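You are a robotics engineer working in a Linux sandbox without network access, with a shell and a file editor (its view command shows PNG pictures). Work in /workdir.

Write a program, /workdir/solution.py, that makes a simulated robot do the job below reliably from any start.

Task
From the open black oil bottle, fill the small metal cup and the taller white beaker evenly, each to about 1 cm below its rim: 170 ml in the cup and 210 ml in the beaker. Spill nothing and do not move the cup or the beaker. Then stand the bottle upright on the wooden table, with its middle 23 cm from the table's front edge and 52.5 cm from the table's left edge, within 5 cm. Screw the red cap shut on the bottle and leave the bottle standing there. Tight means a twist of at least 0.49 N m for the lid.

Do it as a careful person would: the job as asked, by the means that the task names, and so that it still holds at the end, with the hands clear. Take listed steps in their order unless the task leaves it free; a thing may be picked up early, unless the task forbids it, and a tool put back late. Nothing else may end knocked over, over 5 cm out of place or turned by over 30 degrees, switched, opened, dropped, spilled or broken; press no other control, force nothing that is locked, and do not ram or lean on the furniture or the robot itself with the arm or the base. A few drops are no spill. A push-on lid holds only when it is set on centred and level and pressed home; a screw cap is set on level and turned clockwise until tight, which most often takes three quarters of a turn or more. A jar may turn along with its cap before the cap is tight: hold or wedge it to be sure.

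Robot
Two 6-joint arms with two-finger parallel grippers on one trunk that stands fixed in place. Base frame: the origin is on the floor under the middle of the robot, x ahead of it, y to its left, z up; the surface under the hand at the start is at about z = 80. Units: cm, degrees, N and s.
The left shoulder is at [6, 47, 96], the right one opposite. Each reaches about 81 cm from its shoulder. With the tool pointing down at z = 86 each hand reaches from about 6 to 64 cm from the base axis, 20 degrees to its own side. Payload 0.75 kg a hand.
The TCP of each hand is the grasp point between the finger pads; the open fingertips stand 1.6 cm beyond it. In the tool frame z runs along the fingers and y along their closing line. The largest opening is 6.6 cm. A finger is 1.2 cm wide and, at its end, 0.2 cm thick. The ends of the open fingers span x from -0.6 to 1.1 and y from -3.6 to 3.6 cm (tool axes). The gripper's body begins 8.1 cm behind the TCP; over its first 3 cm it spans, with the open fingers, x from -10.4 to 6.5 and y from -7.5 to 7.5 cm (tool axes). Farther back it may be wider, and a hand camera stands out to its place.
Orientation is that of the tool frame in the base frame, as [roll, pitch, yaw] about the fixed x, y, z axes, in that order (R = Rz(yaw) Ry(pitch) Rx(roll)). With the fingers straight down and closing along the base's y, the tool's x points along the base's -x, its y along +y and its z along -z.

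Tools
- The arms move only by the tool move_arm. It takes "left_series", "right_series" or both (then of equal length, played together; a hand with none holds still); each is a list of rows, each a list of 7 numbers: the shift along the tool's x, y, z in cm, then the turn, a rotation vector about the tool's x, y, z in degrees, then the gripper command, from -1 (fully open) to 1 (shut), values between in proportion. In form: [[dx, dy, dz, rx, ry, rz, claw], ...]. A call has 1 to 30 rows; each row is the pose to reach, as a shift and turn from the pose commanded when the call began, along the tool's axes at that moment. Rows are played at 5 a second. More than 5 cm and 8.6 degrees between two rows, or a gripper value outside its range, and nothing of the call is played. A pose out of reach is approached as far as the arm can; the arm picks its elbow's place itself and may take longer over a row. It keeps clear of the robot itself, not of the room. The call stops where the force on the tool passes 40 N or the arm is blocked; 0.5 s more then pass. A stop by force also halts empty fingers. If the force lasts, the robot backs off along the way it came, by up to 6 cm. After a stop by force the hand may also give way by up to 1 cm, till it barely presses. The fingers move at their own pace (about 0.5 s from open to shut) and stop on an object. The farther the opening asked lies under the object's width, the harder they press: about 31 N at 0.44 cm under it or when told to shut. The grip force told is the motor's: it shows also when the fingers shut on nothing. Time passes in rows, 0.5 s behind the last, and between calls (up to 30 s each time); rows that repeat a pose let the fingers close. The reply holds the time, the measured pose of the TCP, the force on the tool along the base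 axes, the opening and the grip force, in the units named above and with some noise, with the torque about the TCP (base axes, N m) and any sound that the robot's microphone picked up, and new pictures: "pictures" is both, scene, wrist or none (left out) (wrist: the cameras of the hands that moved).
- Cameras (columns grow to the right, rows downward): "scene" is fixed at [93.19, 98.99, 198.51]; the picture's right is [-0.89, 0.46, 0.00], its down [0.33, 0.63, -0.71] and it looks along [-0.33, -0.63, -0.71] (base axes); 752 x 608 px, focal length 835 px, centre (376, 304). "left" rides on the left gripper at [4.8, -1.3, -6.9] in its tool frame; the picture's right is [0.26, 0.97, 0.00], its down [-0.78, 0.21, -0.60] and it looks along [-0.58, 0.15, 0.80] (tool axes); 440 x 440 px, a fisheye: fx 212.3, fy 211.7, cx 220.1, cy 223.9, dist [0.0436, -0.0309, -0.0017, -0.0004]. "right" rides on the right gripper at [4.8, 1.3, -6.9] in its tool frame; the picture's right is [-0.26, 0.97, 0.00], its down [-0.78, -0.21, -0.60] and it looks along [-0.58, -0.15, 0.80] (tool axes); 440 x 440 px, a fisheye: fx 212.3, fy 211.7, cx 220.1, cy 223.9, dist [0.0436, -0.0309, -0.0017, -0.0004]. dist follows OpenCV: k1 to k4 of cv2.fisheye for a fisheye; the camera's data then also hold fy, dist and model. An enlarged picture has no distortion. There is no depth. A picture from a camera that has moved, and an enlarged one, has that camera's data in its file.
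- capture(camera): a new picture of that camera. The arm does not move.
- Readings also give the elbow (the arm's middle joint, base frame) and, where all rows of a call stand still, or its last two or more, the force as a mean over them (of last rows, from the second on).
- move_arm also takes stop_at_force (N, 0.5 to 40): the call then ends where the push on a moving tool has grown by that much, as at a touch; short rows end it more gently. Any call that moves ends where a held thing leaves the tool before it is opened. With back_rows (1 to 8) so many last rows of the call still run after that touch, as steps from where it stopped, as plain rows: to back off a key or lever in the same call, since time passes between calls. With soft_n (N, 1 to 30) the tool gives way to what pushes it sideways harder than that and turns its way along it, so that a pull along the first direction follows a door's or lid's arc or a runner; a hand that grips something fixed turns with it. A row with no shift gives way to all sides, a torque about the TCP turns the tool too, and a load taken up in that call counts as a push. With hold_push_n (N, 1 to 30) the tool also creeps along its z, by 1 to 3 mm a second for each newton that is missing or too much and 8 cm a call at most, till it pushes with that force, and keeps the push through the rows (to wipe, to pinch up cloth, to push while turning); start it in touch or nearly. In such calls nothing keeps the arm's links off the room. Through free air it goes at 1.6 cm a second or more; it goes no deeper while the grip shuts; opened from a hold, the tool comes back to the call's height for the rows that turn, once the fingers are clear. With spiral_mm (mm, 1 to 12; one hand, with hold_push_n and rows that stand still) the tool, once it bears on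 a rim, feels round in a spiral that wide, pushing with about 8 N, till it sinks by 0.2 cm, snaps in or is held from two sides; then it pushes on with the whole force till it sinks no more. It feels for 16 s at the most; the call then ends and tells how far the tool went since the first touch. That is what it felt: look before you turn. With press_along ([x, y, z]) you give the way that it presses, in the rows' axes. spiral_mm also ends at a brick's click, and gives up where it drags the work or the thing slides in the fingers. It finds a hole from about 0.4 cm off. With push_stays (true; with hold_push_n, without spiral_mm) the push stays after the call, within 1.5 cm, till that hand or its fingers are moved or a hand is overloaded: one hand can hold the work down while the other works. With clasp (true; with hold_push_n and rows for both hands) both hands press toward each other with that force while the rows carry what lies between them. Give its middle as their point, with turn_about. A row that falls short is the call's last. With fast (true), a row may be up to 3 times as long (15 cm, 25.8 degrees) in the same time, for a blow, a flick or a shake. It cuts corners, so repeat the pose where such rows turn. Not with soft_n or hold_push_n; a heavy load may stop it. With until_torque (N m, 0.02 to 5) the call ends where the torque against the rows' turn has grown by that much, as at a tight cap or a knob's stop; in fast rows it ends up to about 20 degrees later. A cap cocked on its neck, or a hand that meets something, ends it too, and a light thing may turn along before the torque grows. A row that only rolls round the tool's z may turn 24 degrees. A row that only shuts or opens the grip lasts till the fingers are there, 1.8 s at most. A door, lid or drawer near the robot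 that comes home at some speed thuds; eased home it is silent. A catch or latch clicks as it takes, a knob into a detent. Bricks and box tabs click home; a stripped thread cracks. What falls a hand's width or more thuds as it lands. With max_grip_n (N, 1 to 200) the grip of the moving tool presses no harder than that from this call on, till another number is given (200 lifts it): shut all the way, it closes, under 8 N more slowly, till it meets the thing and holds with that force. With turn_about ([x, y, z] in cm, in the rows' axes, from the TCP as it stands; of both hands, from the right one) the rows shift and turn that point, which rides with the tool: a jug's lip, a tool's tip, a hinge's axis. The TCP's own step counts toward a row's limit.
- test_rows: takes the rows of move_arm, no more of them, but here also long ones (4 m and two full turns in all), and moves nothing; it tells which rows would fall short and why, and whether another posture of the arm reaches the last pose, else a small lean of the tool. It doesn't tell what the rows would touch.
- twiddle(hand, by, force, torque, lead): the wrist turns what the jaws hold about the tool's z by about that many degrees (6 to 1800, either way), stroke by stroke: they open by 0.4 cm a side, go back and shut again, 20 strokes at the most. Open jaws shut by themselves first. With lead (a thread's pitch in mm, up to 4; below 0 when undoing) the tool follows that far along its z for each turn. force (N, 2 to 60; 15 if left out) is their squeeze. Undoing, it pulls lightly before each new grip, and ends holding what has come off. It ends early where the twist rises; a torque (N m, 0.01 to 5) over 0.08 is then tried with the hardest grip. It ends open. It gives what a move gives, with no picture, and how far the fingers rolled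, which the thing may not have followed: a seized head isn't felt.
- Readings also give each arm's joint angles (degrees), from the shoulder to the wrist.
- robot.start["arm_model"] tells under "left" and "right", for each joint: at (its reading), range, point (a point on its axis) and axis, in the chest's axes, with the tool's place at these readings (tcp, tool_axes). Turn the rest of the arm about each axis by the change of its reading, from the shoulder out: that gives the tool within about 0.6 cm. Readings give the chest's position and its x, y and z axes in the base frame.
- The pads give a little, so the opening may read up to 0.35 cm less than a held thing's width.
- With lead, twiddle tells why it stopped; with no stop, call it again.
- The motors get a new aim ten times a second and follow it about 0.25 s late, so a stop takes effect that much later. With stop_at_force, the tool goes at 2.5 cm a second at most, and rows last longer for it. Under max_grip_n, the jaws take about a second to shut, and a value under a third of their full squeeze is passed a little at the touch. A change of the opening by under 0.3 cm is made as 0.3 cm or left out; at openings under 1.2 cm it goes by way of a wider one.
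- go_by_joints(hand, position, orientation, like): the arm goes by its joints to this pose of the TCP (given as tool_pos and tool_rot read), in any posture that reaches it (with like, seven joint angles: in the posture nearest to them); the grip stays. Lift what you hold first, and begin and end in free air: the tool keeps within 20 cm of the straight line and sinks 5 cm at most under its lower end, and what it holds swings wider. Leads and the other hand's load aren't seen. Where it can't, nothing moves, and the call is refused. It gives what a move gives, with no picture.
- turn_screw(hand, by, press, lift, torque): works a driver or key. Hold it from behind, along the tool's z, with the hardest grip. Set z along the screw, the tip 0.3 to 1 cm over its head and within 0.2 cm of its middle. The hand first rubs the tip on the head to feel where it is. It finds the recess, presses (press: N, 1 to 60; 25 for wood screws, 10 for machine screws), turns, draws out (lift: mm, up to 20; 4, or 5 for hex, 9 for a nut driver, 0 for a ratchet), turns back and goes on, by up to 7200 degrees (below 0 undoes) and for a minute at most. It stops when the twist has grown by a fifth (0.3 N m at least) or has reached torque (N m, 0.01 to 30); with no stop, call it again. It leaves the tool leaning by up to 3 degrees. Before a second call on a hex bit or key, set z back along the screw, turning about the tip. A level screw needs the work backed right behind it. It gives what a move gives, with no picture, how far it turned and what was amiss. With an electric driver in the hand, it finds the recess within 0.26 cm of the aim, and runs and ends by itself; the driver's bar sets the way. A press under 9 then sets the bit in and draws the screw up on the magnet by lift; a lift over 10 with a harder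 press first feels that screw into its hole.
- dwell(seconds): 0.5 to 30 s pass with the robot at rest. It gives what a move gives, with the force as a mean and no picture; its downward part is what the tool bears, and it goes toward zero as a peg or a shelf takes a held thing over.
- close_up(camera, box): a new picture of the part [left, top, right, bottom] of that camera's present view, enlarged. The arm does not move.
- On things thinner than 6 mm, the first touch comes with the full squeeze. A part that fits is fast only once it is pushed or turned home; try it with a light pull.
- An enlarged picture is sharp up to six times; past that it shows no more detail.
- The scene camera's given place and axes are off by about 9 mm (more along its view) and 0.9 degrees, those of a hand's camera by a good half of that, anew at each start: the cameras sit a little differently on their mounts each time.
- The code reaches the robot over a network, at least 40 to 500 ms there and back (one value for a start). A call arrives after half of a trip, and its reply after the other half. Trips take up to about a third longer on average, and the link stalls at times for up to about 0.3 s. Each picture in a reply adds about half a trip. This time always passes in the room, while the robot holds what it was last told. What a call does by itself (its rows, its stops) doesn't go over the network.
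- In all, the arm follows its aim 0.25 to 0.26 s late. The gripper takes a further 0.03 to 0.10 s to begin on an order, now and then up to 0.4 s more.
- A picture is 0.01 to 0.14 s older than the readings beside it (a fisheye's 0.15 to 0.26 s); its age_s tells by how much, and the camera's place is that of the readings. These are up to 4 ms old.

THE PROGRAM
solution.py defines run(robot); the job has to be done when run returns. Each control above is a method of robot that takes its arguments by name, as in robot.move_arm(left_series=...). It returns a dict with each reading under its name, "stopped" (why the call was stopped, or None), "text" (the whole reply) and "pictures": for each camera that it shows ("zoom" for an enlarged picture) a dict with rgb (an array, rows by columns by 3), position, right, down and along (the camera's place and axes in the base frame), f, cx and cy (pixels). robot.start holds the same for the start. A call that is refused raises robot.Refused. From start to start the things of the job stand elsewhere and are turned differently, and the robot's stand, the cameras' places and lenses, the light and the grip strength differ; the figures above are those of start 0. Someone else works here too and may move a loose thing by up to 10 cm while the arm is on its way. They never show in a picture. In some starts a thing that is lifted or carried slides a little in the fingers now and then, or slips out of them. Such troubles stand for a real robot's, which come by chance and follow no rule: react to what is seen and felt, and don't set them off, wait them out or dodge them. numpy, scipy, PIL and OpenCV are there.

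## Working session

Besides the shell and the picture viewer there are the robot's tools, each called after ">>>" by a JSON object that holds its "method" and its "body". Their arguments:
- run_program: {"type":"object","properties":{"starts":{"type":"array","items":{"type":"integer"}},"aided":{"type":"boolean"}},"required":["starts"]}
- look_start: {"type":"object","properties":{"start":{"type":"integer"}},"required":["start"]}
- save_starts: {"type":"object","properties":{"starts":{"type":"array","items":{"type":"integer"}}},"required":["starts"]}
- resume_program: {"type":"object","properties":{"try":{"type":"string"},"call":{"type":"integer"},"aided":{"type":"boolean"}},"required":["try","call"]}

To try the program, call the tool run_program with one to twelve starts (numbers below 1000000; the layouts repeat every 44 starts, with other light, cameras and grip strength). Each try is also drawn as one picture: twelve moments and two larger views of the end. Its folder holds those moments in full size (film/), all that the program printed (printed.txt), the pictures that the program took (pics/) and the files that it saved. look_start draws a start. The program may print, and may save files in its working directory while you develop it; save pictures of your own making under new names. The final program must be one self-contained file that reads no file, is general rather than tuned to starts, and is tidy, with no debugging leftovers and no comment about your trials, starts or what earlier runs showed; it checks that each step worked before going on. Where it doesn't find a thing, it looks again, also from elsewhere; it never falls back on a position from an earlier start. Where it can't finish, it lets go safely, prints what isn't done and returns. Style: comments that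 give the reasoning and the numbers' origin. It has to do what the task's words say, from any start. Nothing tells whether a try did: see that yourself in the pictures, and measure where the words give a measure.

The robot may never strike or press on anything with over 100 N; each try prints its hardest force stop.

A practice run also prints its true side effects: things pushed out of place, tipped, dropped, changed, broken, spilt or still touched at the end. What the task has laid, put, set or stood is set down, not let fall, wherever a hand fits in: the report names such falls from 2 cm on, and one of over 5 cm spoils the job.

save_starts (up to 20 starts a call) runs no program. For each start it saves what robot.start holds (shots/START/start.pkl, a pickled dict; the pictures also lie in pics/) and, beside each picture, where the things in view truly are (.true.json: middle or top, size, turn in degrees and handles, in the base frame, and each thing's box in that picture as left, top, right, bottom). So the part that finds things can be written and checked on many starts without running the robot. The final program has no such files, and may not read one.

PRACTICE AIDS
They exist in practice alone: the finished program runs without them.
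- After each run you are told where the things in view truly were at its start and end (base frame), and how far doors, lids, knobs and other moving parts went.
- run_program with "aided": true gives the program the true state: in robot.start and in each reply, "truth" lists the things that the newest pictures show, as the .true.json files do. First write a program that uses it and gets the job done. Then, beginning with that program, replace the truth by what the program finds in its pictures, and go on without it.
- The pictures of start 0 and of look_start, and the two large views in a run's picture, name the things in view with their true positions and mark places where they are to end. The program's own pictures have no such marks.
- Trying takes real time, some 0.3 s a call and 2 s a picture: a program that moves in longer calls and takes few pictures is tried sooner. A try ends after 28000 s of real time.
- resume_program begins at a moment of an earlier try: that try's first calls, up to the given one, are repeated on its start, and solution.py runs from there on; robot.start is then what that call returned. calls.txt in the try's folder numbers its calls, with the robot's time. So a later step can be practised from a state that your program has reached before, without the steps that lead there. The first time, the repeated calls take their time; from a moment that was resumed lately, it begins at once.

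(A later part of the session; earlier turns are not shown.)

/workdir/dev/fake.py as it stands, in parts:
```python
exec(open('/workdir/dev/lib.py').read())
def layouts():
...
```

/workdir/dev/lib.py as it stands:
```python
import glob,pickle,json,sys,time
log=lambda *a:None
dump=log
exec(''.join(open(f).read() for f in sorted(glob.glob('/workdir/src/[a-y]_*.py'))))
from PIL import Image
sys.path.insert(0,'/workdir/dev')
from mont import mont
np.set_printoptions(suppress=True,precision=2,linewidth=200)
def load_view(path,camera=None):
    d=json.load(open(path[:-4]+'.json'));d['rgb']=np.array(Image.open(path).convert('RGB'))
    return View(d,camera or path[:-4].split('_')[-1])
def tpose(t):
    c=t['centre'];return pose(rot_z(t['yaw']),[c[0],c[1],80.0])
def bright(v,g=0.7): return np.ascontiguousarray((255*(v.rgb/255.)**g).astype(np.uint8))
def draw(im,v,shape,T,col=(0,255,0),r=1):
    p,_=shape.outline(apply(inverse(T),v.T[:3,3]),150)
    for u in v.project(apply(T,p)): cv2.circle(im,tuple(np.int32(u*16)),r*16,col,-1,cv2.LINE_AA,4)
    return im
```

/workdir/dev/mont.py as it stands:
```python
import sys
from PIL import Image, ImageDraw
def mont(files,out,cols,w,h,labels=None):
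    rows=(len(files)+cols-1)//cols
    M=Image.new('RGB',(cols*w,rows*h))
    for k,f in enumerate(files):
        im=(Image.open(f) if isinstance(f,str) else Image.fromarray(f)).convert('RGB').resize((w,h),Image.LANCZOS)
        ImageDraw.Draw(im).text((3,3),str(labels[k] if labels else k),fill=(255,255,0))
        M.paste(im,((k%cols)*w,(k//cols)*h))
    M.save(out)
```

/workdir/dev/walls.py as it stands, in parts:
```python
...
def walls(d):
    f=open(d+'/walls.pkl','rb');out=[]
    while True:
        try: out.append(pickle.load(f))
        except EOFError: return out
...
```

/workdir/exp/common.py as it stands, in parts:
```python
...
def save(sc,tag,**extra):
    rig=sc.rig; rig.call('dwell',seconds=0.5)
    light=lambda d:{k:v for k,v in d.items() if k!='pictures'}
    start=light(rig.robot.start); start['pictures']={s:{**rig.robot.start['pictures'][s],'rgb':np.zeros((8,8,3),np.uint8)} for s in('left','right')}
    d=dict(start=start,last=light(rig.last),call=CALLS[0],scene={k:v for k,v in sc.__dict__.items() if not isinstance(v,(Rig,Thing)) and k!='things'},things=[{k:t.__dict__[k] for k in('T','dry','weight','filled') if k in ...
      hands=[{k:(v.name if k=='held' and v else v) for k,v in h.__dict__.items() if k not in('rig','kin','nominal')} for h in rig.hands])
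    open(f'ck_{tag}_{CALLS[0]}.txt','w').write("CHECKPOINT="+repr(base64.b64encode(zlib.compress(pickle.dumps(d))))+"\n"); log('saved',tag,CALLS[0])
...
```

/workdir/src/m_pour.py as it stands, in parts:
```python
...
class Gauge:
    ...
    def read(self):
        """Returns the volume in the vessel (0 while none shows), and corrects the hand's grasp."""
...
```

```bash
cd /workdir; for s in 4 2; do sed -n '/ pours /,$p' runs/033_start$s/log.txt | cut -c1-200 | grep -v "travel\| at \| shut \| lifted " | awk '!/  tilt/ || NR%7==0'; echo; done
```

```text
[74 135] pours beaker [(1.25, 75, -1, 0.67, 2.5, 0.0), (1.18, 315, 1, 0.83, 2.5, 0.0), (1.18, 330, 1, 0.73, 2.5, 0.0), (1.18, 45, -1, 0.6, 2.5, 0.0)]
[85 150] track 1.00 0.88 [-0.2 -0.2 -0.2  0.7]
[96 167]   tilt 81.80/81.23 V 0 Q 0.0 v 0.98 0.57 b 0.99 0.39 [-0.2 -0.  -0.1  0.8] depth 9.00 [-0.6 -0.   2.9] 81
[110 181]   tilt 84.70/84.73 V 0 Q 0.0 v 0.97 0.57 b 0.99 0.40 [-0.1 -0.  -0.1  0.8] depth 9.00 [-0.7 -0.1  2.5] 84
[124 196]   tilt 87.62/87.42 V 0 Q 0.0 v 0.97 0.55 b 1.00 0.39 [-0.1 -0.  -0.1  0.8] depth 9.00 [-0.7  0.   2.6] 87
[138 210]   tilt 90.15/90.22 V 119 Q 7.2 v 0.96 0.54 b 1.00 0.39 [-0.1 -0.  -0.1  0.9] depth 4.31 [-0.7 -0.   2.5] 90
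[152 225]   tilt 91.59/91.61 V 203 Q 4.0 v 0.97 0.53 b 0.95 0.37 [-0.1 -0.  -0.1  0.8] depth 1.49 [-0.7 -0.   2.5] 91
[155 230] settled beaker 212.0 v 0.98 0.57 b 0.97 0.40 [-0.1 -0.  -0.1  0.7] depth 1.19
[158 241] saved first 158
[159 241] pours cup [(0.24, 105, -1, 0.4, 4.1, 0.19), (0.03, 90, -1, 0.4, 5.1, 0.27), (-0.07, 90, -1, 0.4, 5.1, 0.27), (-0.21, 105, -1, 0.4, 4.1, 0.19)]
[159 241] posts [2.81, 2.74]
[173 268] track 0.97 0.85 [ 0.3 -0.  -0.3  0.8]
[178 279]   tilt 89.09/88.99 V 0 Q 0.0 v 0.80 1.00 b 0.95 0.53 [-0.1  0.2 -0.5  0.9] depth 7.50 [-0.6  0.1  4.3] 89
[192 293]   tilt 91.91/92.08 V 0 Q 0.0 v 0.80 1.00 b 0.87 0.49 [-0.1  0.2 -0.4  0.8] depth 7.50 [-0.6 -0.   3.9] 92
[206 307]   tilt 94.52/94.37 V 99 Q 6.5 v 0.77 1.00 b 0.92 0.47 [-0.2  0.2 -0.5  0.6] depth 3.35 [-0.7 -0.   4.5] 94
[221 325] settled cup 167.8 v 0.77 1.00 b 0.93 0.53 [-0.1  0.2 -0.5  0.7] depth 0.92
[224 336] saved second 224
[225 336] cap 55.0 [0.93, 0.93, 0.93, 0.93]
[232 344] sight cap 1.0 1.0 [-0.02 -0.02] 0.0
[246 376] stand [0. 0. 0.] -150.0
[250 379] track 1.00 0.70 [-0.1 -0.1 -0.2  1.2]
[256 393] down 0.79 r tcp [40.95  2.11 93.06] op 5.7 31.3 [43.1, 2.7, 91.2] 30.0 0 True 
[259 397] regrip r tcp [40.96  2.1  93.11] op 5.67 31.7 [43.1, 2.7, 91.2] 31.0 0 False 
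[260 398] saved stood 260
[260 398] stroke 13 55.075332516438976
[266 406] mouth 0.96 1.0 [-0.02  0.31  0.16] cap 1.00 0.68 [-0.   0.   0.  -0.3]
[276 425] close [-0.02 -0.09  0.16] l tcp [ 41.13   2.48 105.09] op 3.78 32.6 [42.9, 2.5, 104.1] -157.0 0 True 
[283 438] sunk 2.12 [ 0.19 -0.02] l tcp [ 41.33   2.55 102.81] op 3.78 32.2 [43.2, 2.6, 101.9] -157.0 0 True 
[289 454] 15:-0.05/-0.16 30:-0.11/-0.04 45:-0.02/0.05 60:-0.03/0.16 75:-0.04/0.07 90:-0.01/0.06 l tcp [ 41.81   2.85 102.7 ] op 3.78 32.3 [43.2, 2.5, 101.8] 113.0 0 True 
[301 484] 105:0.09/-0.1 120:-0.05/-0.13 135:0.05/0.03 150:-0.01/-0.07 165:0.05/0.22 180:-0.02/0.13 l tcp [ 41.79   2.88 102.47] op 3.83 31.6 [43.2, 2.5, 101.7] 24.0 0 True 
[313 513] 195:0.12/-0.09 210:0.06/-0.03 225:0.02/0.05 240:0.00/-0.12 255:0.32/0.36 270:0.73/1.01 l tcp [ 41.99   2.81 102.46] op 3.81 32.3 [43.4, 2.4, 101.6] -64.0 1 True 
[318 526] 285:0.97/1.31 l tcp [ 41.35   2.75 102.5 ] op 3.78 31.2 [43.5, 2.5, 101.6] -68.0 1 True 
[337 562] MEASURE cup depth 0.92 V 168 (match 0.98 seen 1.00) beaker depth 1.16 V 213 (match 1.00 seen 0.99)
[337 562] END []

[65 108] pours beaker [(1.21, 330, -1, 0.8, 2.5, 0.0), (1.16, 0, -1, 0.73, 2.5, 0.0), (1.16, 285, -1, 1.0, 2.5, 0.0), (1.16, 345, -1, 0.73, 2.5, 0.0)]
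[76 124] track 0.99 0.40 [-0.1 -0.  -0.   0.1]
[87 140]   tilt 81.68/81.90 V 0 Q 0.0 v 0.99 0.84 b 0.98 0.37 [ 0.1  0.   0.  -0.2] depth 9.00 [-0.7 -0.   2.7] 82
[101 154]   tilt 84.48/84.48 V 0 Q 0.0 v 0.98 0.83 b 0.99 0.35 [ 0.1  0.   0.  -0.5] depth 9.00 [-0.7  0.1  2.7] 85
[115 167]   tilt 87.22/87.28 V 0 Q 0.0 v 0.95 0.83 b 0.99 0.37 [ 0.1  0.   0.  -0.2] depth 9.00 [-0.7 -0.   2.5] 87
[129 181]   tilt 89.60/89.50 V 113 Q 7.4 v 0.95 0.84 b 0.98 0.37 [ 0.1  0.   0.  -0.3] depth 4.52 [-0.8 -0.   2.5] 90
[143 195]   tilt 91.39/91.29 V 194 Q 5.8 v 0.90 0.82 b 0.98 0.39 [ 0.   0.   0.  -0.3] depth 1.76 [-0.6  0.   2.6] 91
[146 200] settled beaker 203.7 v 0.97 0.82 b 0.99 0.34 [ 0.1  0.   0.  -0.2] depth 1.46
[158 213]   tilt 90.45/90.60 V 205 Q 0.2 v 0.95 0.83 b 0.99 0.37 [ 0.1  0.   0.  -0.3] depth 1.43 [-0.7 -0.1  2.4] 91
[165 222] settled beaker 211.1 v 0.98 0.81 b 0.99 0.35 [ 0.1  0.   0.  -0.2] depth 1.22
[168 232] saved first 168
[169 232] pours cup [(0.81, 315, -1, 0.73, 2.5, 0.14), (0.78, 315, -1, 0.73, 2.5, 0.14), (0.58, 330, -1, 0.67, 2.5, 0.13), (0.54, 330, -1, 0.67, 2.5, 0.13)]
[180 248] track 0.97 0.34 [ 0.3 -0.  -0.1  2.5]
[183 256]   tilt 88.39/88.47 V 0 Q 0.0 v 0.99 0.76 b 1.00 0.39 [ 0.4  0.  -0.  -0.3] depth 7.50 [-0.8 -0.1  2.2] 88
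[197 270]   tilt 91.25/91.31 V 0 Q 0.0 v 0.99 0.68 b 1.00 0.41 [ 0.4  0.  -0.1 -0.3] depth 7.50 [-0.6  0.1  2.8] 91
[211 284]   tilt 93.76/94.09 V 66 Q 6.1 v 0.95 0.68 b 0.98 0.40 [ 0.4  0.  -0.1 -0.2] depth 4.61 [-0.8  0.   2.5] 94
[225 297]   tilt 95.73/95.81 V 144 Q 4.6 v 0.99 0.68 b 1.00 0.40 [ 0.4  0.  -0.1 -0.3] depth 1.73 [-0.7 -0.   2.5] 96
[236 310] settled cup 174.2 v 0.99 0.66 b 1.00 0.39 [ 0.4  0.  -0.1 -0.3] depth 0.71
[239 322] saved second 239
[240 322] cap 45.0 [0.89, 0.89, 0.89, 0.86]
[248 333] sight cap 1.0 1.0 [ 0.04 -0.14] 0.0
[263 365] stand [-2.3  2.3  0. ] 75.0
[267 368] track 0.99 0.71 [ 0.4 -0.1  0.1  0.2]
[274 383] down 1.19 r tcp [40.21 -0.19 93.49] op 5.71 32.3 [40.5, -0.1, 91.2] -105.0 1 True 
[277 387] regrip r tcp [40.18 -0.18 93.62] op 5.71 32.9 [40.5, 0.1, 91.2] -105.0 0 False 
[278 388] saved stood 278
[278 388] stroke 10 45.0830520081943
[284 396] mouth 0.96 1.0 [-0.29  0.49  0.21] cap 0.93 0.69 [ 0.   0.  -0.2 -2.3]
[287 400] mouth 0.95 1.0 [-0.26  0.49  0.2 ] cap 0.90 0.71 [ 0.   0.  -0.2 -2.4]
[294 412] close [-0.07  0.   -0.03] l tcp [ 39.96   1.11 105.02] op 3.78 33.1 [40.3, 0.1, 103.9] 135.0 1 True 
[301 424] sunk 2.08 [ 0.15 -0.13] l tcp [ 40.19   0.97 102.97] op 3.78 33.3 [40.5, 0.0, 101.9] 135.0 0 True 
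[306 438] 14:0.07/-0.03 27:0.13/0.24 40:-0.11/-0.26 54:0.08/0.29 68:0.10/0.37 l tcp [ 40.44   0.97 102.97] op 3.78 33.0 [40.4, 0.1, 101.8] 67.0 1 True 
[315 460] 81:0.02/0.01 94:0.14/0.23 108:0.06/0.06 122:0.15/0.31 135:0.07/0.15 l tcp [ 40.32   0.88 103.  ] op 3.84 33.1 [40.3, 0.2, 101.7] 0.0 1 True 
[324 483] 148:-0.05/-0.08 162:0.00/0.1 176:0.01/0.15 189:0.14/0.36 202:0.11/0.39 l tcp [ 40.29   0.9  102.93] op 3.81 33.3 [40.3, 0.2, 101.7] -68.0 1 True 
[333 506] 216:0.04/0.04 230:0.00/-0.09 243:0.10/0.25 256:0.45/0.81 270:0.74/0.8 l tcp [ 40.62   0.9  102.85] op 3.78 32.8 [40.6, 0.2, 101.6] -133.0 1 True 
[340 523] 284:0.65/0.58 297:0.45/0.33 310:0.45/0.33 l tcp [ 40.16   0.53 103.05] op 3.53 30.0 [40.2, 0.8, 101.7] -134.0 3 True 
[348 539]    TRUTH moved lid [40.5, 0.5, 101.8] [40.5, -0.3, 101.6] -134.0 0 [array([40., -0., 94.]), array([ 38.,  50., 117.])]
[357 553] MEASURE cup depth 0.71 V 174 (match 0.99 seen 1.00) beaker depth 1.22 V 211 (match 0.99 seen 1.00)
[357 553] END []
```

View /workdir/runs/033_start4/film.png

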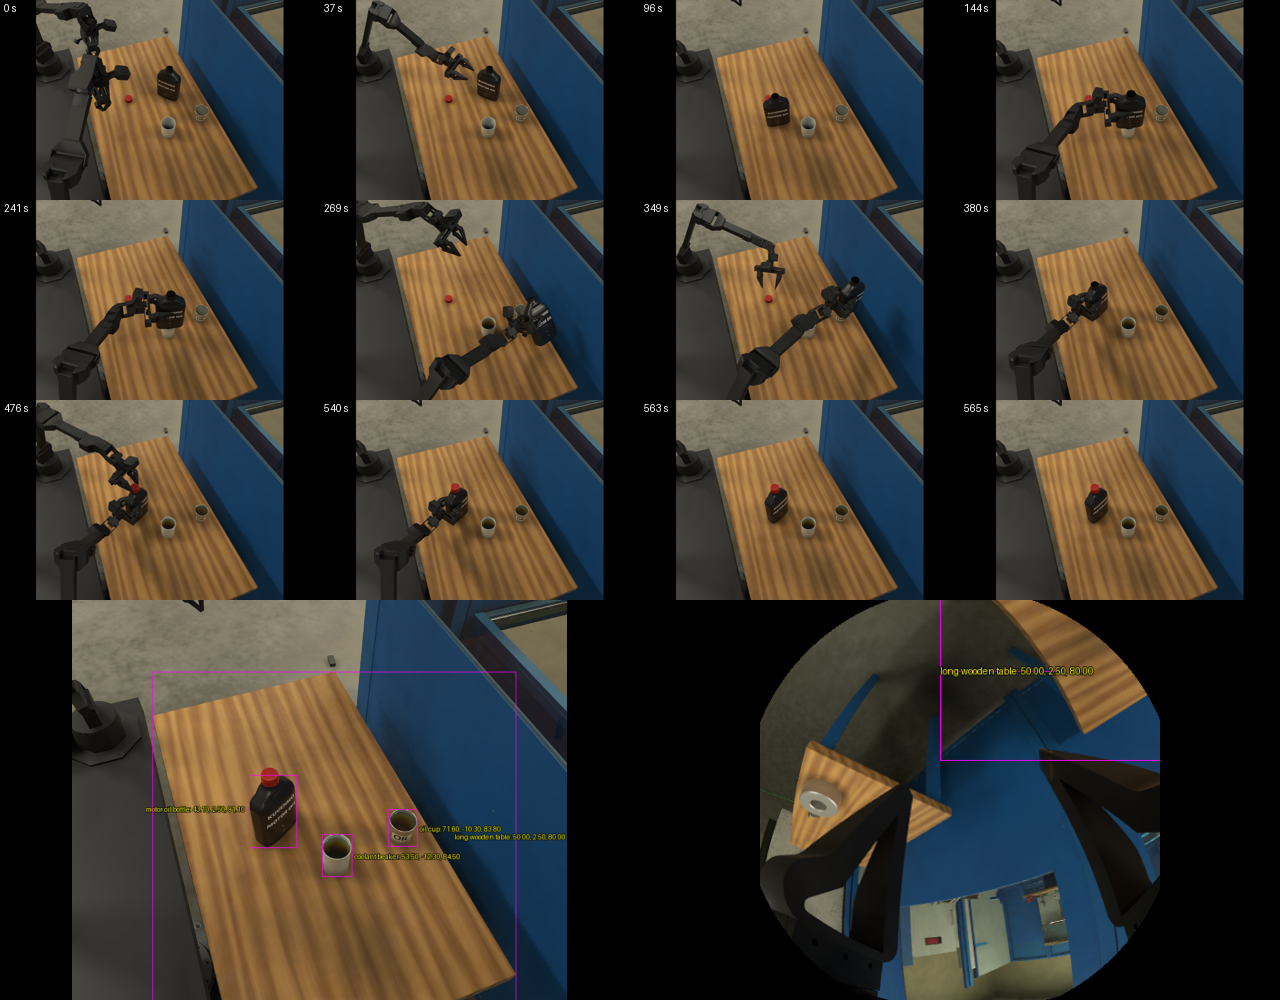

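>>> {"method": "run_program", "body": {"starts": [20,27,39,32], "aided": true}}

```text
start 20: the program ran to its end; ended at 242 s after 199 calls; force stops 0; side effects: none; picture: runs/034_start20/film.png
truly, at the start (base frame, cm): motor oil bottle middle [63.6, 5.6, 91.1], turned -123.0 degrees; oil cup middle [73.1, -20.6, 83.8], turned -106.0 degrees; coolant beaker middle [56.7, -30.4, 84.5], turned 39.0 degrees; long wooden table top [50.0, -2.5, 80.0], turned 90.0 degrees; lid middle [43.8, 8.0, 81.1], turned 90.0 degrees
truly, at the end (base frame, cm): motor oil bottle middle [42.9, -2.5, 91.1], turned -160.0 degrees; oil cup middle [73.1, -20.6, 83.8], turned -106.0 degrees; coolant beaker middle [56.7, -30.4, 84.5], turned 38.0 degrees; long wooden table top [50.0, -2.5, 80.0], turned 90.0 degrees
cup depth 7.50 V -3 (match 0.98 seen 0.99) beaker depth 1.37 V 206 (match 0.98 seen 0.97)
Not done: there is no way to pour into the cup and see its level; the job ended there.
Not done: the cup holds about 0 ml instead of 170.
Not done: the cap is not seen on the bottle.

start 27: the program ran to its end; ended at 555 s after 351 calls; force stops 0; side effects: none; picture: runs/034_start27/film.png
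truly, at the start (base frame, cm): motor oil bottle middle [66.8, 9.5, 91.1], turned -131.0 degrees; oil cup middle [68.6, -6.3, 83.8], turned 65.0 degrees; coolant beaker middle [54.9, -18.8, 84.5], turned 18.0 degrees; long wooden table top [50.0, 7.5, 80.0], turned 90.0 degrees; lid middle [47.1, 18.0, 81.1], turned 90.0 degrees
truly, at the end (base frame, cm): motor oil bottle middle [42.9, 7.4, 91.1], turned -91.0 degrees; oil cup middle [68.6, -6.3, 83.8], turned 65.0 degrees; coolant beaker middle [54.9, -18.8, 84.5], turned 18.0 degrees; long wooden table top [50.0, 7.5, 80.0], turned 90.0 degrees
cup depth 0.86 V 170 (match 0.98 seen 0.99) beaker depth 1.28 V 209 (match 0.98 seen 0.98)
Cup and beaker are filled, and the bottle stands at its place with the cap tight.

start 39: the program ran to its end; ended at 677 s after 366 calls; force stops 0; side effects: none; picture: runs/034_start39/film.png
truly, at the start (base frame, cm): motor oil bottle middle [50.9, -5.5, 91.1], turned 68.0 degrees; oil cup middle [72.3, -16.2, 83.8], turned 103.0 degrees; coolant beaker middle [62.3, -12.5, 84.5], turned -137.0 degrees; long wooden table top [50.0, -2.5, 80.0], turned 90.0 degrees; lid middle [40.8, 8.0, 81.1], turned 90.0 degrees
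truly, at the end (base frame, cm): motor oil bottle middle [43.2, -4.0, 91.1], turned 63.0 degrees; oil cup middle [72.3, -16.2, 83.8], turned 103.0 degrees; coolant beaker middle [62.3, -12.5, 84.5], turned -137.0 degrees; long wooden table top [50.0, -2.5, 80.0], turned 90.0 degrees; lid middle [43.2, -4.0, 101.6], turned -40.0 degrees
cup depth 0.44 V 182 (match 0.85 seen 1.00) beaker depth 1.37 V 206 (match 0.83 seen 1.00)
Not done: the right hand is not clear: the right arm doesn't get where it should go.
Not done: the cup holds about 95 ml instead of 170.

start 32: the program ran to its end; ended at 476 s after 339 calls; force stops 8, the hardest at 40 N; side effects: none; picture: runs/034_start32/film.png
truly, at the start (base frame, cm): motor oil bottle middle [44.6, -8.2, 91.1], turned 36.0 degrees; oil cup middle [73.4, -12.5, 83.8], turned -18.0 degrees; coolant beaker middle [65.3, -24.7, 84.5], turned -4.0 degrees; long wooden table top [50.0, -2.5, 80.0], turned 90.0 degrees; lid middle [44.3, 8.0, 81.1], turned 90.0 degrees
truly, at the end (base frame, cm): motor oil bottle middle [43.1, -2.7, 91.1], turned 104.0 degrees; oil cup middle [73.4, -12.5, 83.8], turned -18.0 degrees; coolant beaker middle [65.3, -24.7, 84.5], turned -4.0 degrees; long wooden table top [50.0, -2.5, 80.0], turned 90.0 degrees
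cup depth 0.77 V 172 (match 0.97 seen 1.00) beaker depth 1.22 V 211 (match 0.99 seen 1.00)
Cup and beaker are filled, and the bottle stands at its place with the cap tight.
```

```bash
cd /workdir; echo 20; cut -c1-200 runs/034_start20/log.txt | grep -v "travel\|  tilt" | sed -n '6,60p'; echo 39;  sed -n '/ pours cup/,$p' runs/034_start39/log.txt | cut -c1-200 | grep -v " at \| shut \| lifted " | awk '!/  tilt/ || NR%3==0'
```

```text
20
[18 14] holds {(10.0, 11.0): -0.01, (0.0, 12.5): 0.56, (20.0, 12.5): -0.92} []
[19 14] handover 1.14 left (30.0, 20.7) [53.1428012  -4.84772372] 42.55785444210661
[27 33] sight bottle 1.0 0.66 [-0.   -0.02] 0.6
[30 40] at l tcp [ 62.42   5.33 101.38] op 6.6 0.2 [63.6, 5.6, 91.1] -123.0 0 False 
[31 41] shut l tcp [ 62.47   5.37 101.46] op 3.49 33.1 [63.6, 5.6, 91.2] -123.0 0 False 
[32 43] lifted l tcp [ 62.63   5.44 102.24] op 3.3 33.1 [63.8, 5.6, 91.6] -124.0 0 True 
[33 48] carried l tcp [ 52.45  -4.62 101.8 ] op 3.3 33.0 [53.5, -4.7, 91.2] -140.0 0 True 
[35 48] track 0.78 0.79 [-0.   0.1  0.1  0.9]
[42 60] down 0.89 l tcp [ 52.27  -4.6  101.8 ] op 3.29 32.8 [53.4, -4.8, 91.2] -141.0 0 True 
[52 76] holds {(10.0, 11.0): -0.01, (0.0, 12.5): 0.57, (20.0, 12.5): -0.93} [(0.83, (0.0, 12.5))]
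[60 89] sight bottle 0.8 0.69 [0.11 0.03] 0.0
[64 98] at r tcp [52.31 -5.72 92.91] op 6.6 0.2 [53.4, -4.8, 91.1] -141.0 0 False 
[65 100] shut r tcp [52.29 -5.72 92.92] op 5.69 33.3 [53.5, -4.8, 91.2] -141.0 0 False 
[66 102] lifted r tcp [52.21 -5.97 94.24] op 5.7 33.3 [53.4, -5.1, 92.5] -142.0 0 True 
[67 102] pours beaker [(1.27, 60, 1, 1.0, 2.5, 0.0), (1.27, 75, 1, 1.0, 2.5, 0.0), (1.26, 90, 1, 1.0, 2.5, 0.0), (1.25, 105, 1, 1.0, 2.5, 0.0)]
[78 116] track 0.88 0.47 [ 0.3  0.3 -0.3  1.7]
[166 192] settled beaker 206.5 v 0.95 1.00 b 0.89 0.52 [-0.1  0.  -0.4  0.4] depth 1.37
[169 201] saved first 169
[170 201] pours cup [(0.63, 300, -1, 0.4, 4.5, 0.0), (-0.26, 285, -1, 0.0, 2.5, 0.28)]
[170 201] posts []
[170 201] posts []
[170 201] UNFINISHED there is no way to pour into the cup and see its level
[178 209] track 0.91 0.90 [-0.2  0.2  0.2  0.9]
[184 222] down 1.02 r tcp [41.61 -3.47 92.89] op 5.69 32.8 [42.9, -2.6, 91.2] -160.0 1 True 
[199 242] MEASURE cup depth 7.50 V -3 (match 0.98 seen 0.99) beaker depth 1.37 V 206 (match 0.98 seen 0.97)
[199 242] END ['there is no way to pour into the cup and see its level; the job ended there', 'the cup holds about 0 ml instead of 170', 'the cap is not seen on the bottle']
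39
[102 158] pours cup [(0.16, 105, 1, 0.0, 2.5, 0.14), (0.12, 90, 1, 0.0, 4.0, 0.1), (0.03, 90, 1, 0.0, 4.0, 0.1), (-0.44, 75, 1, 0.0, 5.1, 0.25)]
[102 158] posts [2.22]
[102 158] travel right 0 16 [ 26.  41.  68.  31. -22. -29.]
[106 168] travel left 0 20 [44. 34. 29.  0. 73.  0.]
[115 184] track 1.00 0.89 [ 0.1  0.1 -0.1  0.8]
[118 193]   tilt 88.48/88.79 V 0 Q 0.0 v 0.78 0.83 b 0.95 0.58 [-0.1 -0.1 -0.5  0.4] depth 7.50 [-0.4  0.2  2.5] 89
[124 200]   tilt 89.88/89.91 V 0 Q 0.0 v 0.74 0.83 b 0.95 0.59 [-0.1 -0.1 -0.4  0.3] depth 7.50 [-0.6  0.1  2.5] 90
[130 207]   tilt 91.30/91.32 V 0 Q 0.0 v 0.73 0.83 b 0.93 0.58 [-0.1 -0.1 -0.4  0.2] depth 7.50 [-0.7  0.   2.6] 91
[136 215]   tilt 92.74/92.83 V 0 Q 0.0 v 0.74 0.83 b 0.95 0.57 [-0.  -0.1 -0.4  0.1] depth 7.50 [-0.8 -0.1  2.5] 93
[142 222]   tilt 94.18/94.35 V 91 Q 6.9 v 0.73 0.83 b 0.96 0.56 [ 0.  -0.  -0.4  0.3] depth 3.65 [-0.7 -0.   2.6] 94
[148 229]   tilt 95.21/95.15 V 138 Q 7.0 v 0.70 0.83 b 0.93 0.55 [-0.  -0.1 -0.4  0.4] depth 1.94 [-0.7 -0.   2.5] 95
[155 240] settled cup 89.8 v 0.72 0.83 b 0.96 0.62 [-0.2 -0.2 -0.5  0.3] depth 3.68
[161 248]   tilt 93.43/93.13 V 91 Q 0.3 v 0.72 0.83 b 0.93 0.58 [-0.  -0.1 -0.4  0.2] depth 3.62 [-0.7  0.   2.6] 93
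[167 254]   tilt 94.81/94.94 V 168 Q 16.6 v 0.72 0.83 b 0.94 0.57 [-0.  -0.1 -0.4  0.3] depth 0.92 [-0.8  0.   2.7] 95
[170 260] settled cup 88.2 v 0.76 0.83 b 0.94 0.62 [-0.2 -0.2 -0.5  0.2] depth 3.74
[174 266]   tilt 92.95/92.93 V 88 Q 0.0 v 0.72 0.83 b 0.97 0.57 [-0.1 -0.1 -0.4  0.2] depth 3.74 [-0.7  0.   2.4] 93
[180 273]   tilt 94.37/94.53 V 91 Q 0.0 v 0.70 0.83 b 0.94 0.57 [-0.  -0.  -0.4  0.3] depth 3.62 [-0.5  0.2  2.6] 95
[187 283] settled cup 91.4 v 0.73 0.83 b 0.93 0.62 [-0.2 -0.2 -0.5  0.2] depth 3.62
[193 291]   tilt 93.41/93.13 V 93 Q 0.7 v 0.71 0.83 b 0.95 0.58 [-0.1 -0.1 -0.4  0.2] depth 3.56 [-0.6 -0.1  2.6] 93
[199 299]   tilt 94.85/94.74 V 91 Q 0.0 v 0.70 0.83 b 0.97 0.57 [-0.  -0.  -0.4  0.2] depth 3.62 [-0.7  0.   2.5] 95
[206 309] settled cup 95.4 v 0.73 0.83 b 0.94 0.62 [-0.2 -0.2 -0.5  0.4] depth 3.47
[209 321] saved second 209
[210 321] cap 55.0 [0.93, 0.93, 0.92, 0.92]
[210 321] travel left 0 11 [  31.   44.   61.   34.   86. -110.]
[217 331] sight cap 1.0 1.0 [ 0.1  -0.07] 0.0
[223 346] travel left 0 25 [ -5. -14.  86.   0.  73.   0.]
[226 356] travel right 0 15 [ 53.  17. 112.  12. -41.  -9.]
[232 367] stand [0. 0. 0.] 45.0
[236 371] track 0.98 0.79 [-0.   0.   0.1  1. ]
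[243 388] down 1.12 r tcp [40.05 -2.99 92.9 ] op 5.7 32.3 [42.7, -2.5, 91.3] 45.0 2 True 
[246 392] regrip r tcp [40.08 -2.94 93.05] op 5.7 32.8 [43.0, -2.3, 91.2] 44.0 0 False 
[247 393] saved stood 247
[247 393] stroke 11 55.03880042890577
[247 393] travel left 0 27 [ 61.  48.  18. -24.  88.  40.]
[253 403] mouth 1.0 1.0 [-0.15  0.26  0.22] cap 1.00 0.71 [-0.1  0.   0.  -0.5]
[258 412] mouth 0.99 0.71 [-0.16  0.21  0.12] cap 1.00 0.73 [-0.   0.  -0.1 -0.1]
[268 430] close [0.04 0.06 0.1 ] l tcp [ 40.21  -1.91 105.18] op 3.85 32.7 [43.0, -2.3, 104.0] -150.0 0 True 
[275 444] sunk 2.04 [0.06 0.  ] l tcp [ 40.22  -1.96 103.04] op 3.85 32.5 [43.0, -2.3, 101.9] -150.0 0 True 
[280 458] 15:0.02/-0.03 30:0.08/0.07 45:0.08/0.12 60:0.03/0.07 75:0.02/0.04 l tcp [ 40.48  -1.52 103.12] op 3.85 32.9 [42.8, -2.2, 101.8] 135.0 0 True 
[291 486] 90:0.06/0.07 105:-0.03/0.1 120:0.05/0.08 135:0.07/0.22 150:-0.06/0.16 l tcp [ 40.5   -1.66 103.64] op 3.85 33.1 [42.8, -2.2, 101.7] 60.0 1 True 
[302 514] 165:0.03/0.02 180:0.01/-0.03 195:0.05/0.07 210:0.06/0.18 225:-0.02/0.18 l tcp [ 40.54  -1.61 103.34] op 3.81 32.8 [42.8, -2.2, 101.6] -15.0 0 True 
[313 542] 240:0.05/-0.06 255:0.33/0.53 270:0.78/0.8 285:0.65/0.72 300:0.88/1.18 l tcp [ 40.86  -1.47 103.44] op 3.81 32.9 [43.1, -2.4, 101.6] -60.0 0 True 
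[324 571]    TEXT move_arm stopped in row 9 (left hand): the held thing left the tool; the commanded pose is now the measured one []
[328 578] SETBACK close_bottle the left arm can't follow the cap round
[329 578] stroke 13 45.0
[329 578] travel left 0 16 [ 68.  37.  39. -39.  80.  59.]
[335 587] sight cap 0.97 0.69 [-0.35 -0.03] 0.0
[344 612] 315:0.27/0.56 330:0.26/0.42 345:0.44/0.53 360:0.10/0.29 15:0.77/0.71 30:0.40/0.65 45:0.61/0.64 60:0.55/0.67 l tcp [ 41.54  -3.2  103.  ] op 3.51 27.8 [43.4, -2.7, 101.6] -61.0 0 True 
[346 614]    TRUTH moved lid [43.4, -2.7, 101.6] [44.0, -3.2, 101.6] -62.0 2 [array([41., -4., 93.]), array([ 42.,  -3., 103.])]
[347 618] travel left 0 22 [ -5. -14.  86.   0.  88.   0.]
[351 628]    TRUTH moved lid [44.1, -3.3, 101.6] [44.8, -4.1, 101.7] -63.0 4 [array([42., -4., 93.]), array([ 37.,  51., 117.])]
[353 634]    TRUTH moved bottle [44.3, -3.6, 91.2] [43.2, -4.0, 91.1] 63.0 0 [array([ 35., -11.,  94.]), array([ 37.,  51., 117.])]
[353 634]    TRUTH moved lid [44.6, -4.0, 101.6] [43.2, -4.0, 101.6] -40.0 0 [array([ 35., -11.,  94.]), array([ 37.,  51., 117.])]
[353 634] travel right 0 37 [ 20. -14.  86.   0.  88.   0.]
[356 641]    TEXT move_arm None ["right hand out of reach, approached as far as the arm can: row 11 (row 11: the arm can't take that pose from this posture; short by 0.9 cm and 5.0 degrees)"]
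[356 641] SETBACK free_hand the right arm doesn't get where it should go
[356 641] travel right 0 19 [ 20. -14.  86.   0.  88.   0.]
[357 648] SETBACK free_hand the right arm doesn't get where it should go
[357 648] travel right 0 19 [ 20. -14.  86.   0.  88.   0.]
[358 654] SETBACK free_hand the right arm doesn't get where it should go
[358 654] travel right 0 19 [ 20. -14.  86.   0.  88.   0.]
[359 661] SETBACK free_hand the right arm doesn't get where it should go
[359 661] travel right 0 19 [ 20. -14.  86.   0.  88.   0.]
[360 667] SETBACK free_hand the right arm doesn't get where it should go
[360 667] travel right 0 19 [ 20. -14.  86.   0.  88.   0.]
[361 674] SETBACK free_hand the right arm doesn't get where it should go
[366 674] MEASURE cup depth 0.44 V 182 (match 0.85 seen 1.00) beaker depth 1.37 V 206 (match 0.83 seen 1.00)
[366 674] END ["the right hand is not clear: the right arm doesn't get where it should go", 'the cup holds about 95 ml instead of 170']
```

```bash
cd /workdir && cat dev/walls.py | head -30; python3 - <<'EOF'
import glob
from PIL import Image
fs=sorted(glob.glob('/workdir/runs/034_start39/pics/*_zoom.png'))
import json
sel=[f for f in fs if 150<=int(f.split('/')[-1][:3])<=200]
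print([f.split('/')[-1][:3] for f in sel])
pick=[sel[i] for i in (2,6,8,9,10,11,12,16)]
m=Image.new('RGB',(440*4,440*2))
for i,f in enumerate(pick): m.paste(Image.open(f).resize((440,440)),(440*(i%4),440*(i//4)))
m.save('/workdir/m.png');print(pick)
EOF
```

```text
import pickle,sys,numpy as np,cv2
from PIL import Image
def walls(d):
    f=open(d+'/walls.pkl','rb');out=[]
    while True:
        try: out.append(pickle.load(f))
        except EOFError: return out
if __name__=='__main__':
    W=[w for w in walls(sys.argv[1]) if w[1]=='wall' and int(sys.argv[2])<=w[0]<=int(sys.argv[3])][::int(sys.argv[4]) if len(sys.argv)>4 else 1]
    ims=[]
    for w in W:
        c=w[5].astype(np.float32);seen=w[6];im=255*(c/255)**0.7*np.where(seen,1,0.35)[...,None]
        b=(c[...,2]+2)/(c[...,:2].mean(2)+2);g=np.repeat((np.clip(b,0,1)*255*seen)[...,None],3,2)
        im=np.concatenate([im,g],0) if False else np.concatenate([im[:200],g[:200]],0)
        im=cv2.resize(im.astype(np.uint8),None,fx=2,fy=1);im=np.ascontiguousarray(np.pad(im,((14,0),(0,2),(0,0))));cv2.putText(im,str(w[0]),(2,11),0,0.4,(255,255,0));ims.append(im)
    n=16
    while len(ims)%n: ims.append(ims[0]*0)
    Image.fromarray(np.concatenate([np.concatenate(ims[i:i+n],1) for i in range(0,len(ims),n)],0)).save('/workdir/m.png')
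['151', '153', '155', '157', '160', '162', '164', '166', '168', '171', '173', '176', '178', '181', '183', '185', '187', '189', '193', '195', '197', '199']
['/workdir/runs/034_start39/pics/155_zoom.png', '/workdir/runs/034_start39/pics/164_zoom.png', '/workdir/runs/034_start39/pics/168_zoom.png', '/workdir/runs/034_start39/pics/171_zoom.png', '/workdir/runs/034_start39/pics/173_zoom.png', '/workdir/runs/034_start39/pics/176_zoom.png', '/workdir/runs/034_start39/pics/178_zoom.png', '/workdir/runs/034_start39/pics/187_zoom.png']
```

View /workdir/m.png

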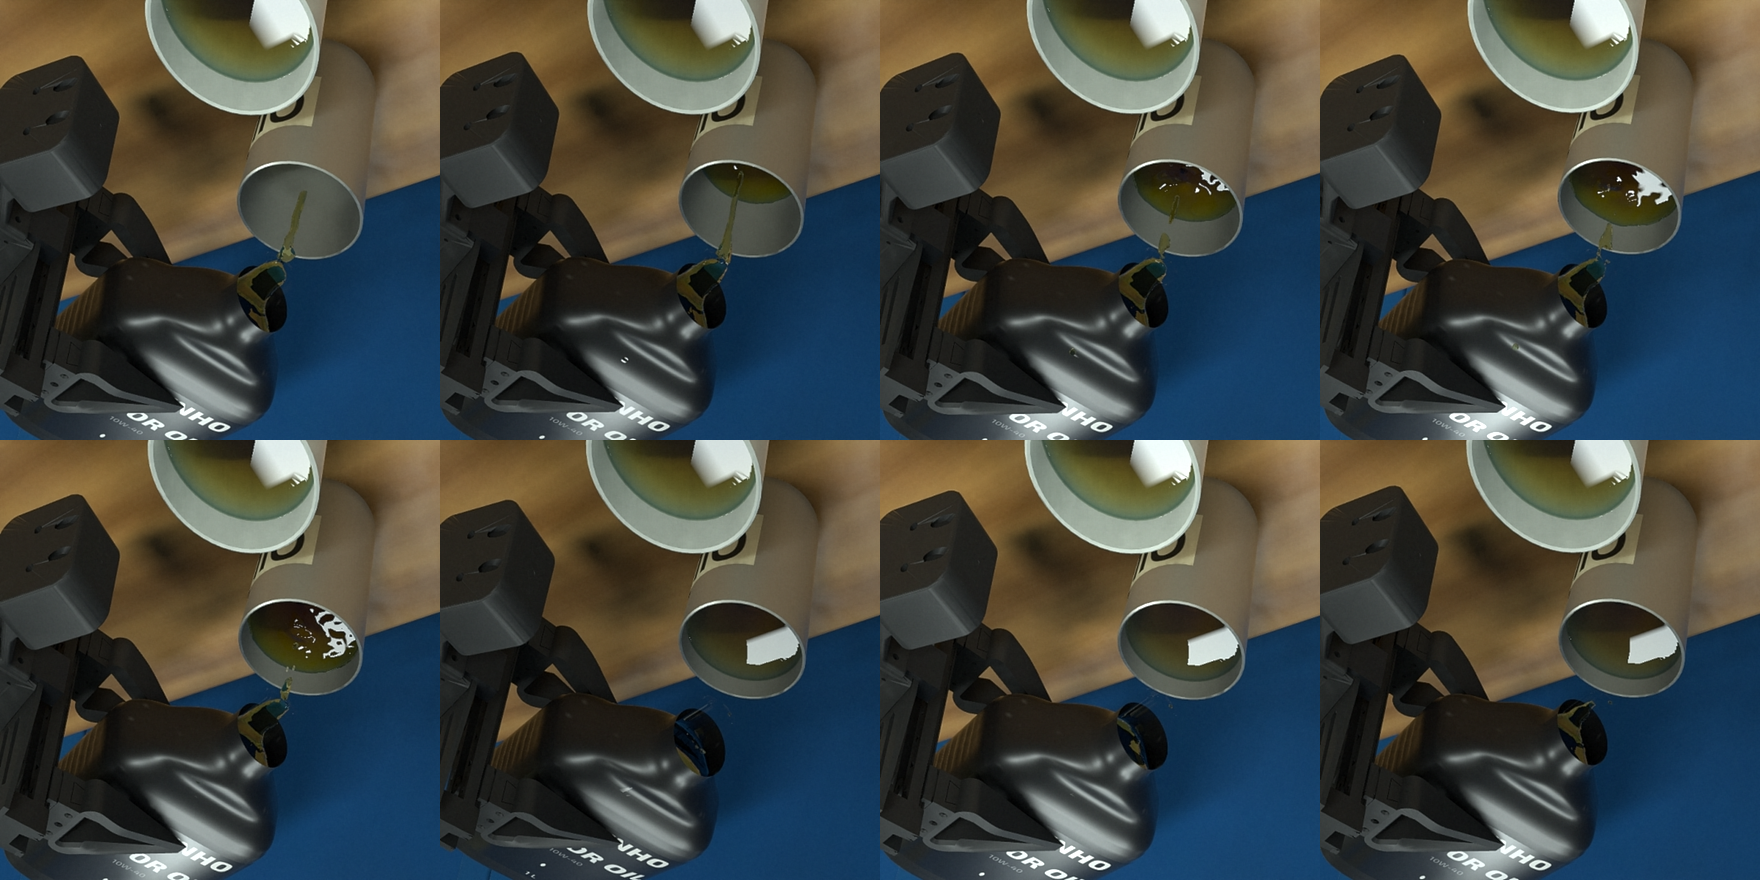

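```bash
cd /workdir && python3 dev/walls.py runs/034_start39 132 206 2; cat dev/t_level.py; ls -la runs/*/walls.pkl | awk '$5>1000{print $5,$9}'
```

```text
import sys;sys.path.insert(0,'/workdir/dev')
from walls import *
import glob
src=''.join(open(f).read() for f in sorted(glob.glob('/workdir/src/[a-y]_*.py')))
exec(src)
H={'cup':7.5,'beaker':9.0}
for d in sys.argv[1:]:
    dry={};out={}
    for k,_,name,cam,z,c,seen in [w for w in walls(d) if w[1]=='wall']:
        c=c.astype(np.float32)
        dr=dry.setdefault((name,cam),np.median(blueness(c)[:20][seen[:20]]))
        l=oil_level(z,c,seen,dr)
        out.setdefault(name,[]).append(f'{H[name]-l:.2f}' if l else '-')
    for n in out: print(d,n,{k:round(float(v),2) for k,v in dry.items() if k[0]==n},' '.join(out[n]))
12317253 runs/021_start0/walls.pkl
6000652 runs/026_start1/walls.pkl
7509570 runs/026_start3/walls.pkl
5781454 runs/032_start2/walls.pkl
6457010 runs/033_start2/walls.pkl
5272607 runs/033_start4/walls.pkl
4325304 runs/034_start20/walls.pkl
5448090 runs/034_start27/walls.pkl
6307834 runs/034_start32/walls.pkl
6272579 runs/034_start39/walls.pkl
```

View /workdir/m.png

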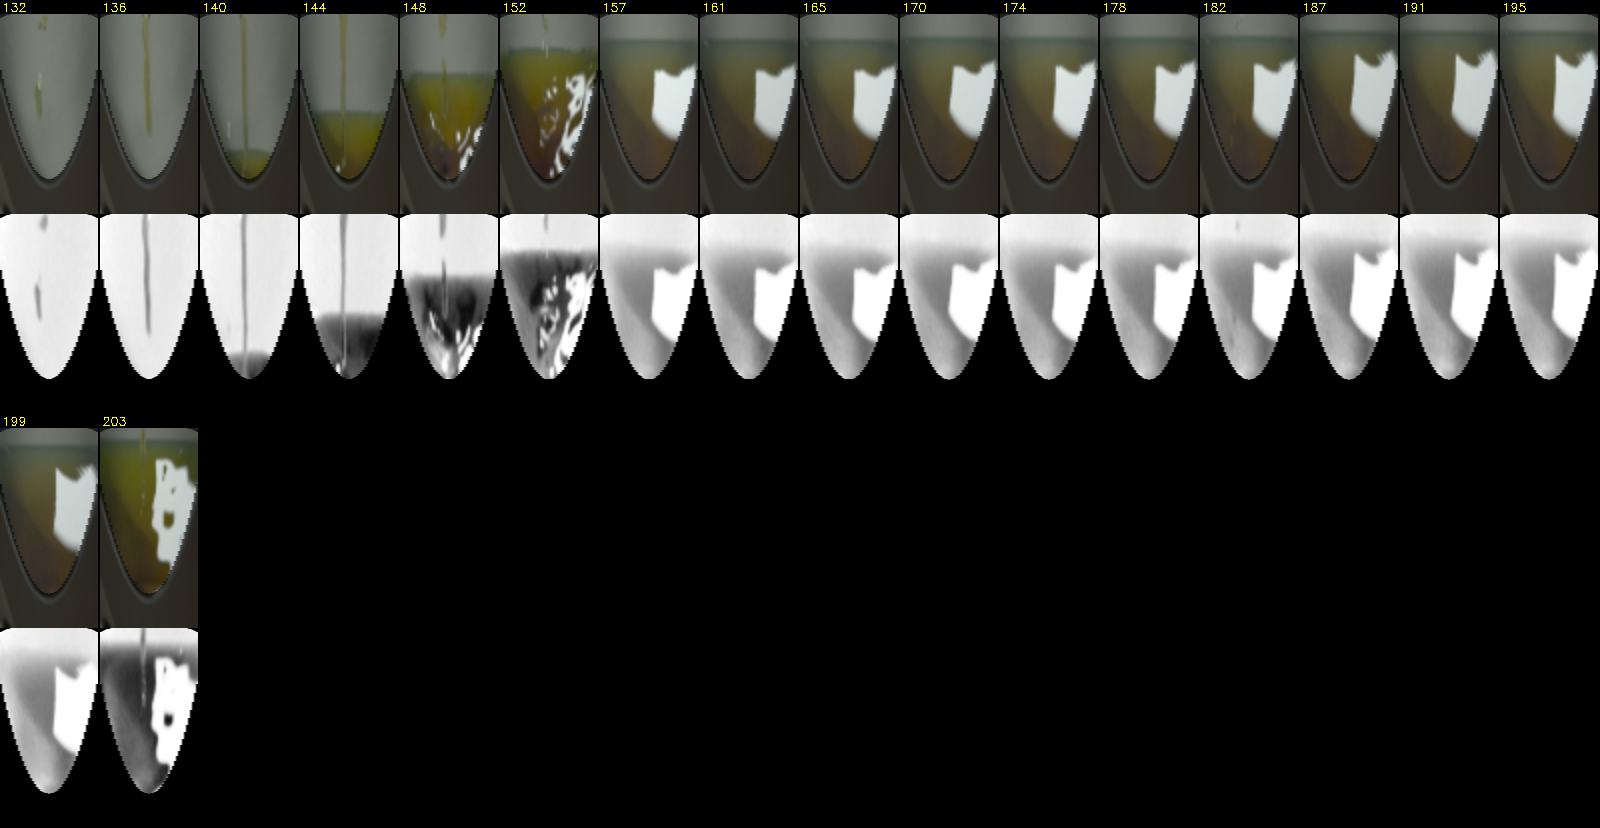

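```bash
cd /workdir && cat > dev/t_step.py <<'EOF'
exec(open('/workdir/dev/lib.py').read())
from walls import walls
import warnings;warnings.simplefilter('ignore')
ims=[]
for d in sys.argv[1:]:
    W=[w for w in walls(d) if w[1]=='wall'][:-2]
    for key in dict.fromkeys((w[2],w[3]) for w in W):
        S=[];B=[]
        for k,_,name,cam,z,c,seen in [w for w in W if (w[2],w[3])==key][-40:]:
            c=c.astype(np.float32)
            drop=-ndimage.gaussian_filter1d(np.log(c.mean(2)+2),2.0,axis=0,order=1,mode='nearest')
            whole=ndimage.minimum_filter1d(seen,7,axis=0,mode='nearest')
            s=np.nan_to_num(np.nanmedian(np.where(whole,drop,np.nan),1))*(whole.sum(1)>4)
            S.append(s[:220])
        S=np.array(S).T
        im=np.stack([np.clip(S/0.06,0,1),np.clip(S/0.03,0,1),np.clip(-S/0.03,0,1)],2)*255
        im=np.pad(im,((14,0),(0,41-im.shape[1]),(0,0)),constant_values=60)
        im=np.ascontiguousarray(cv2.resize(im.astype(np.uint8),None,fx=5,fy=1,interpolation=0));cv2.putText(im,d[5:]+' '+key[0][0]+key[1][0],(2,11),0,0.4,(255,255,0));ims.append(im)
n=7
while len(ims)%n: ims.append(ims[0]*0)
Image.fromarray(np.concatenate([np.concatenate(ims[i:i+n],1) for i in range(0,len(ims),n)],0)).save('/workdir/m.png')
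EOF
python3 dev/t_step.py runs/021_start0 runs/026_start1 runs/026_start3 runs/033_start2 runs/033_start4 runs/034_start20 runs/034_start27 runs/034_start32 runs/034_start39
```

```text
(no output)
```

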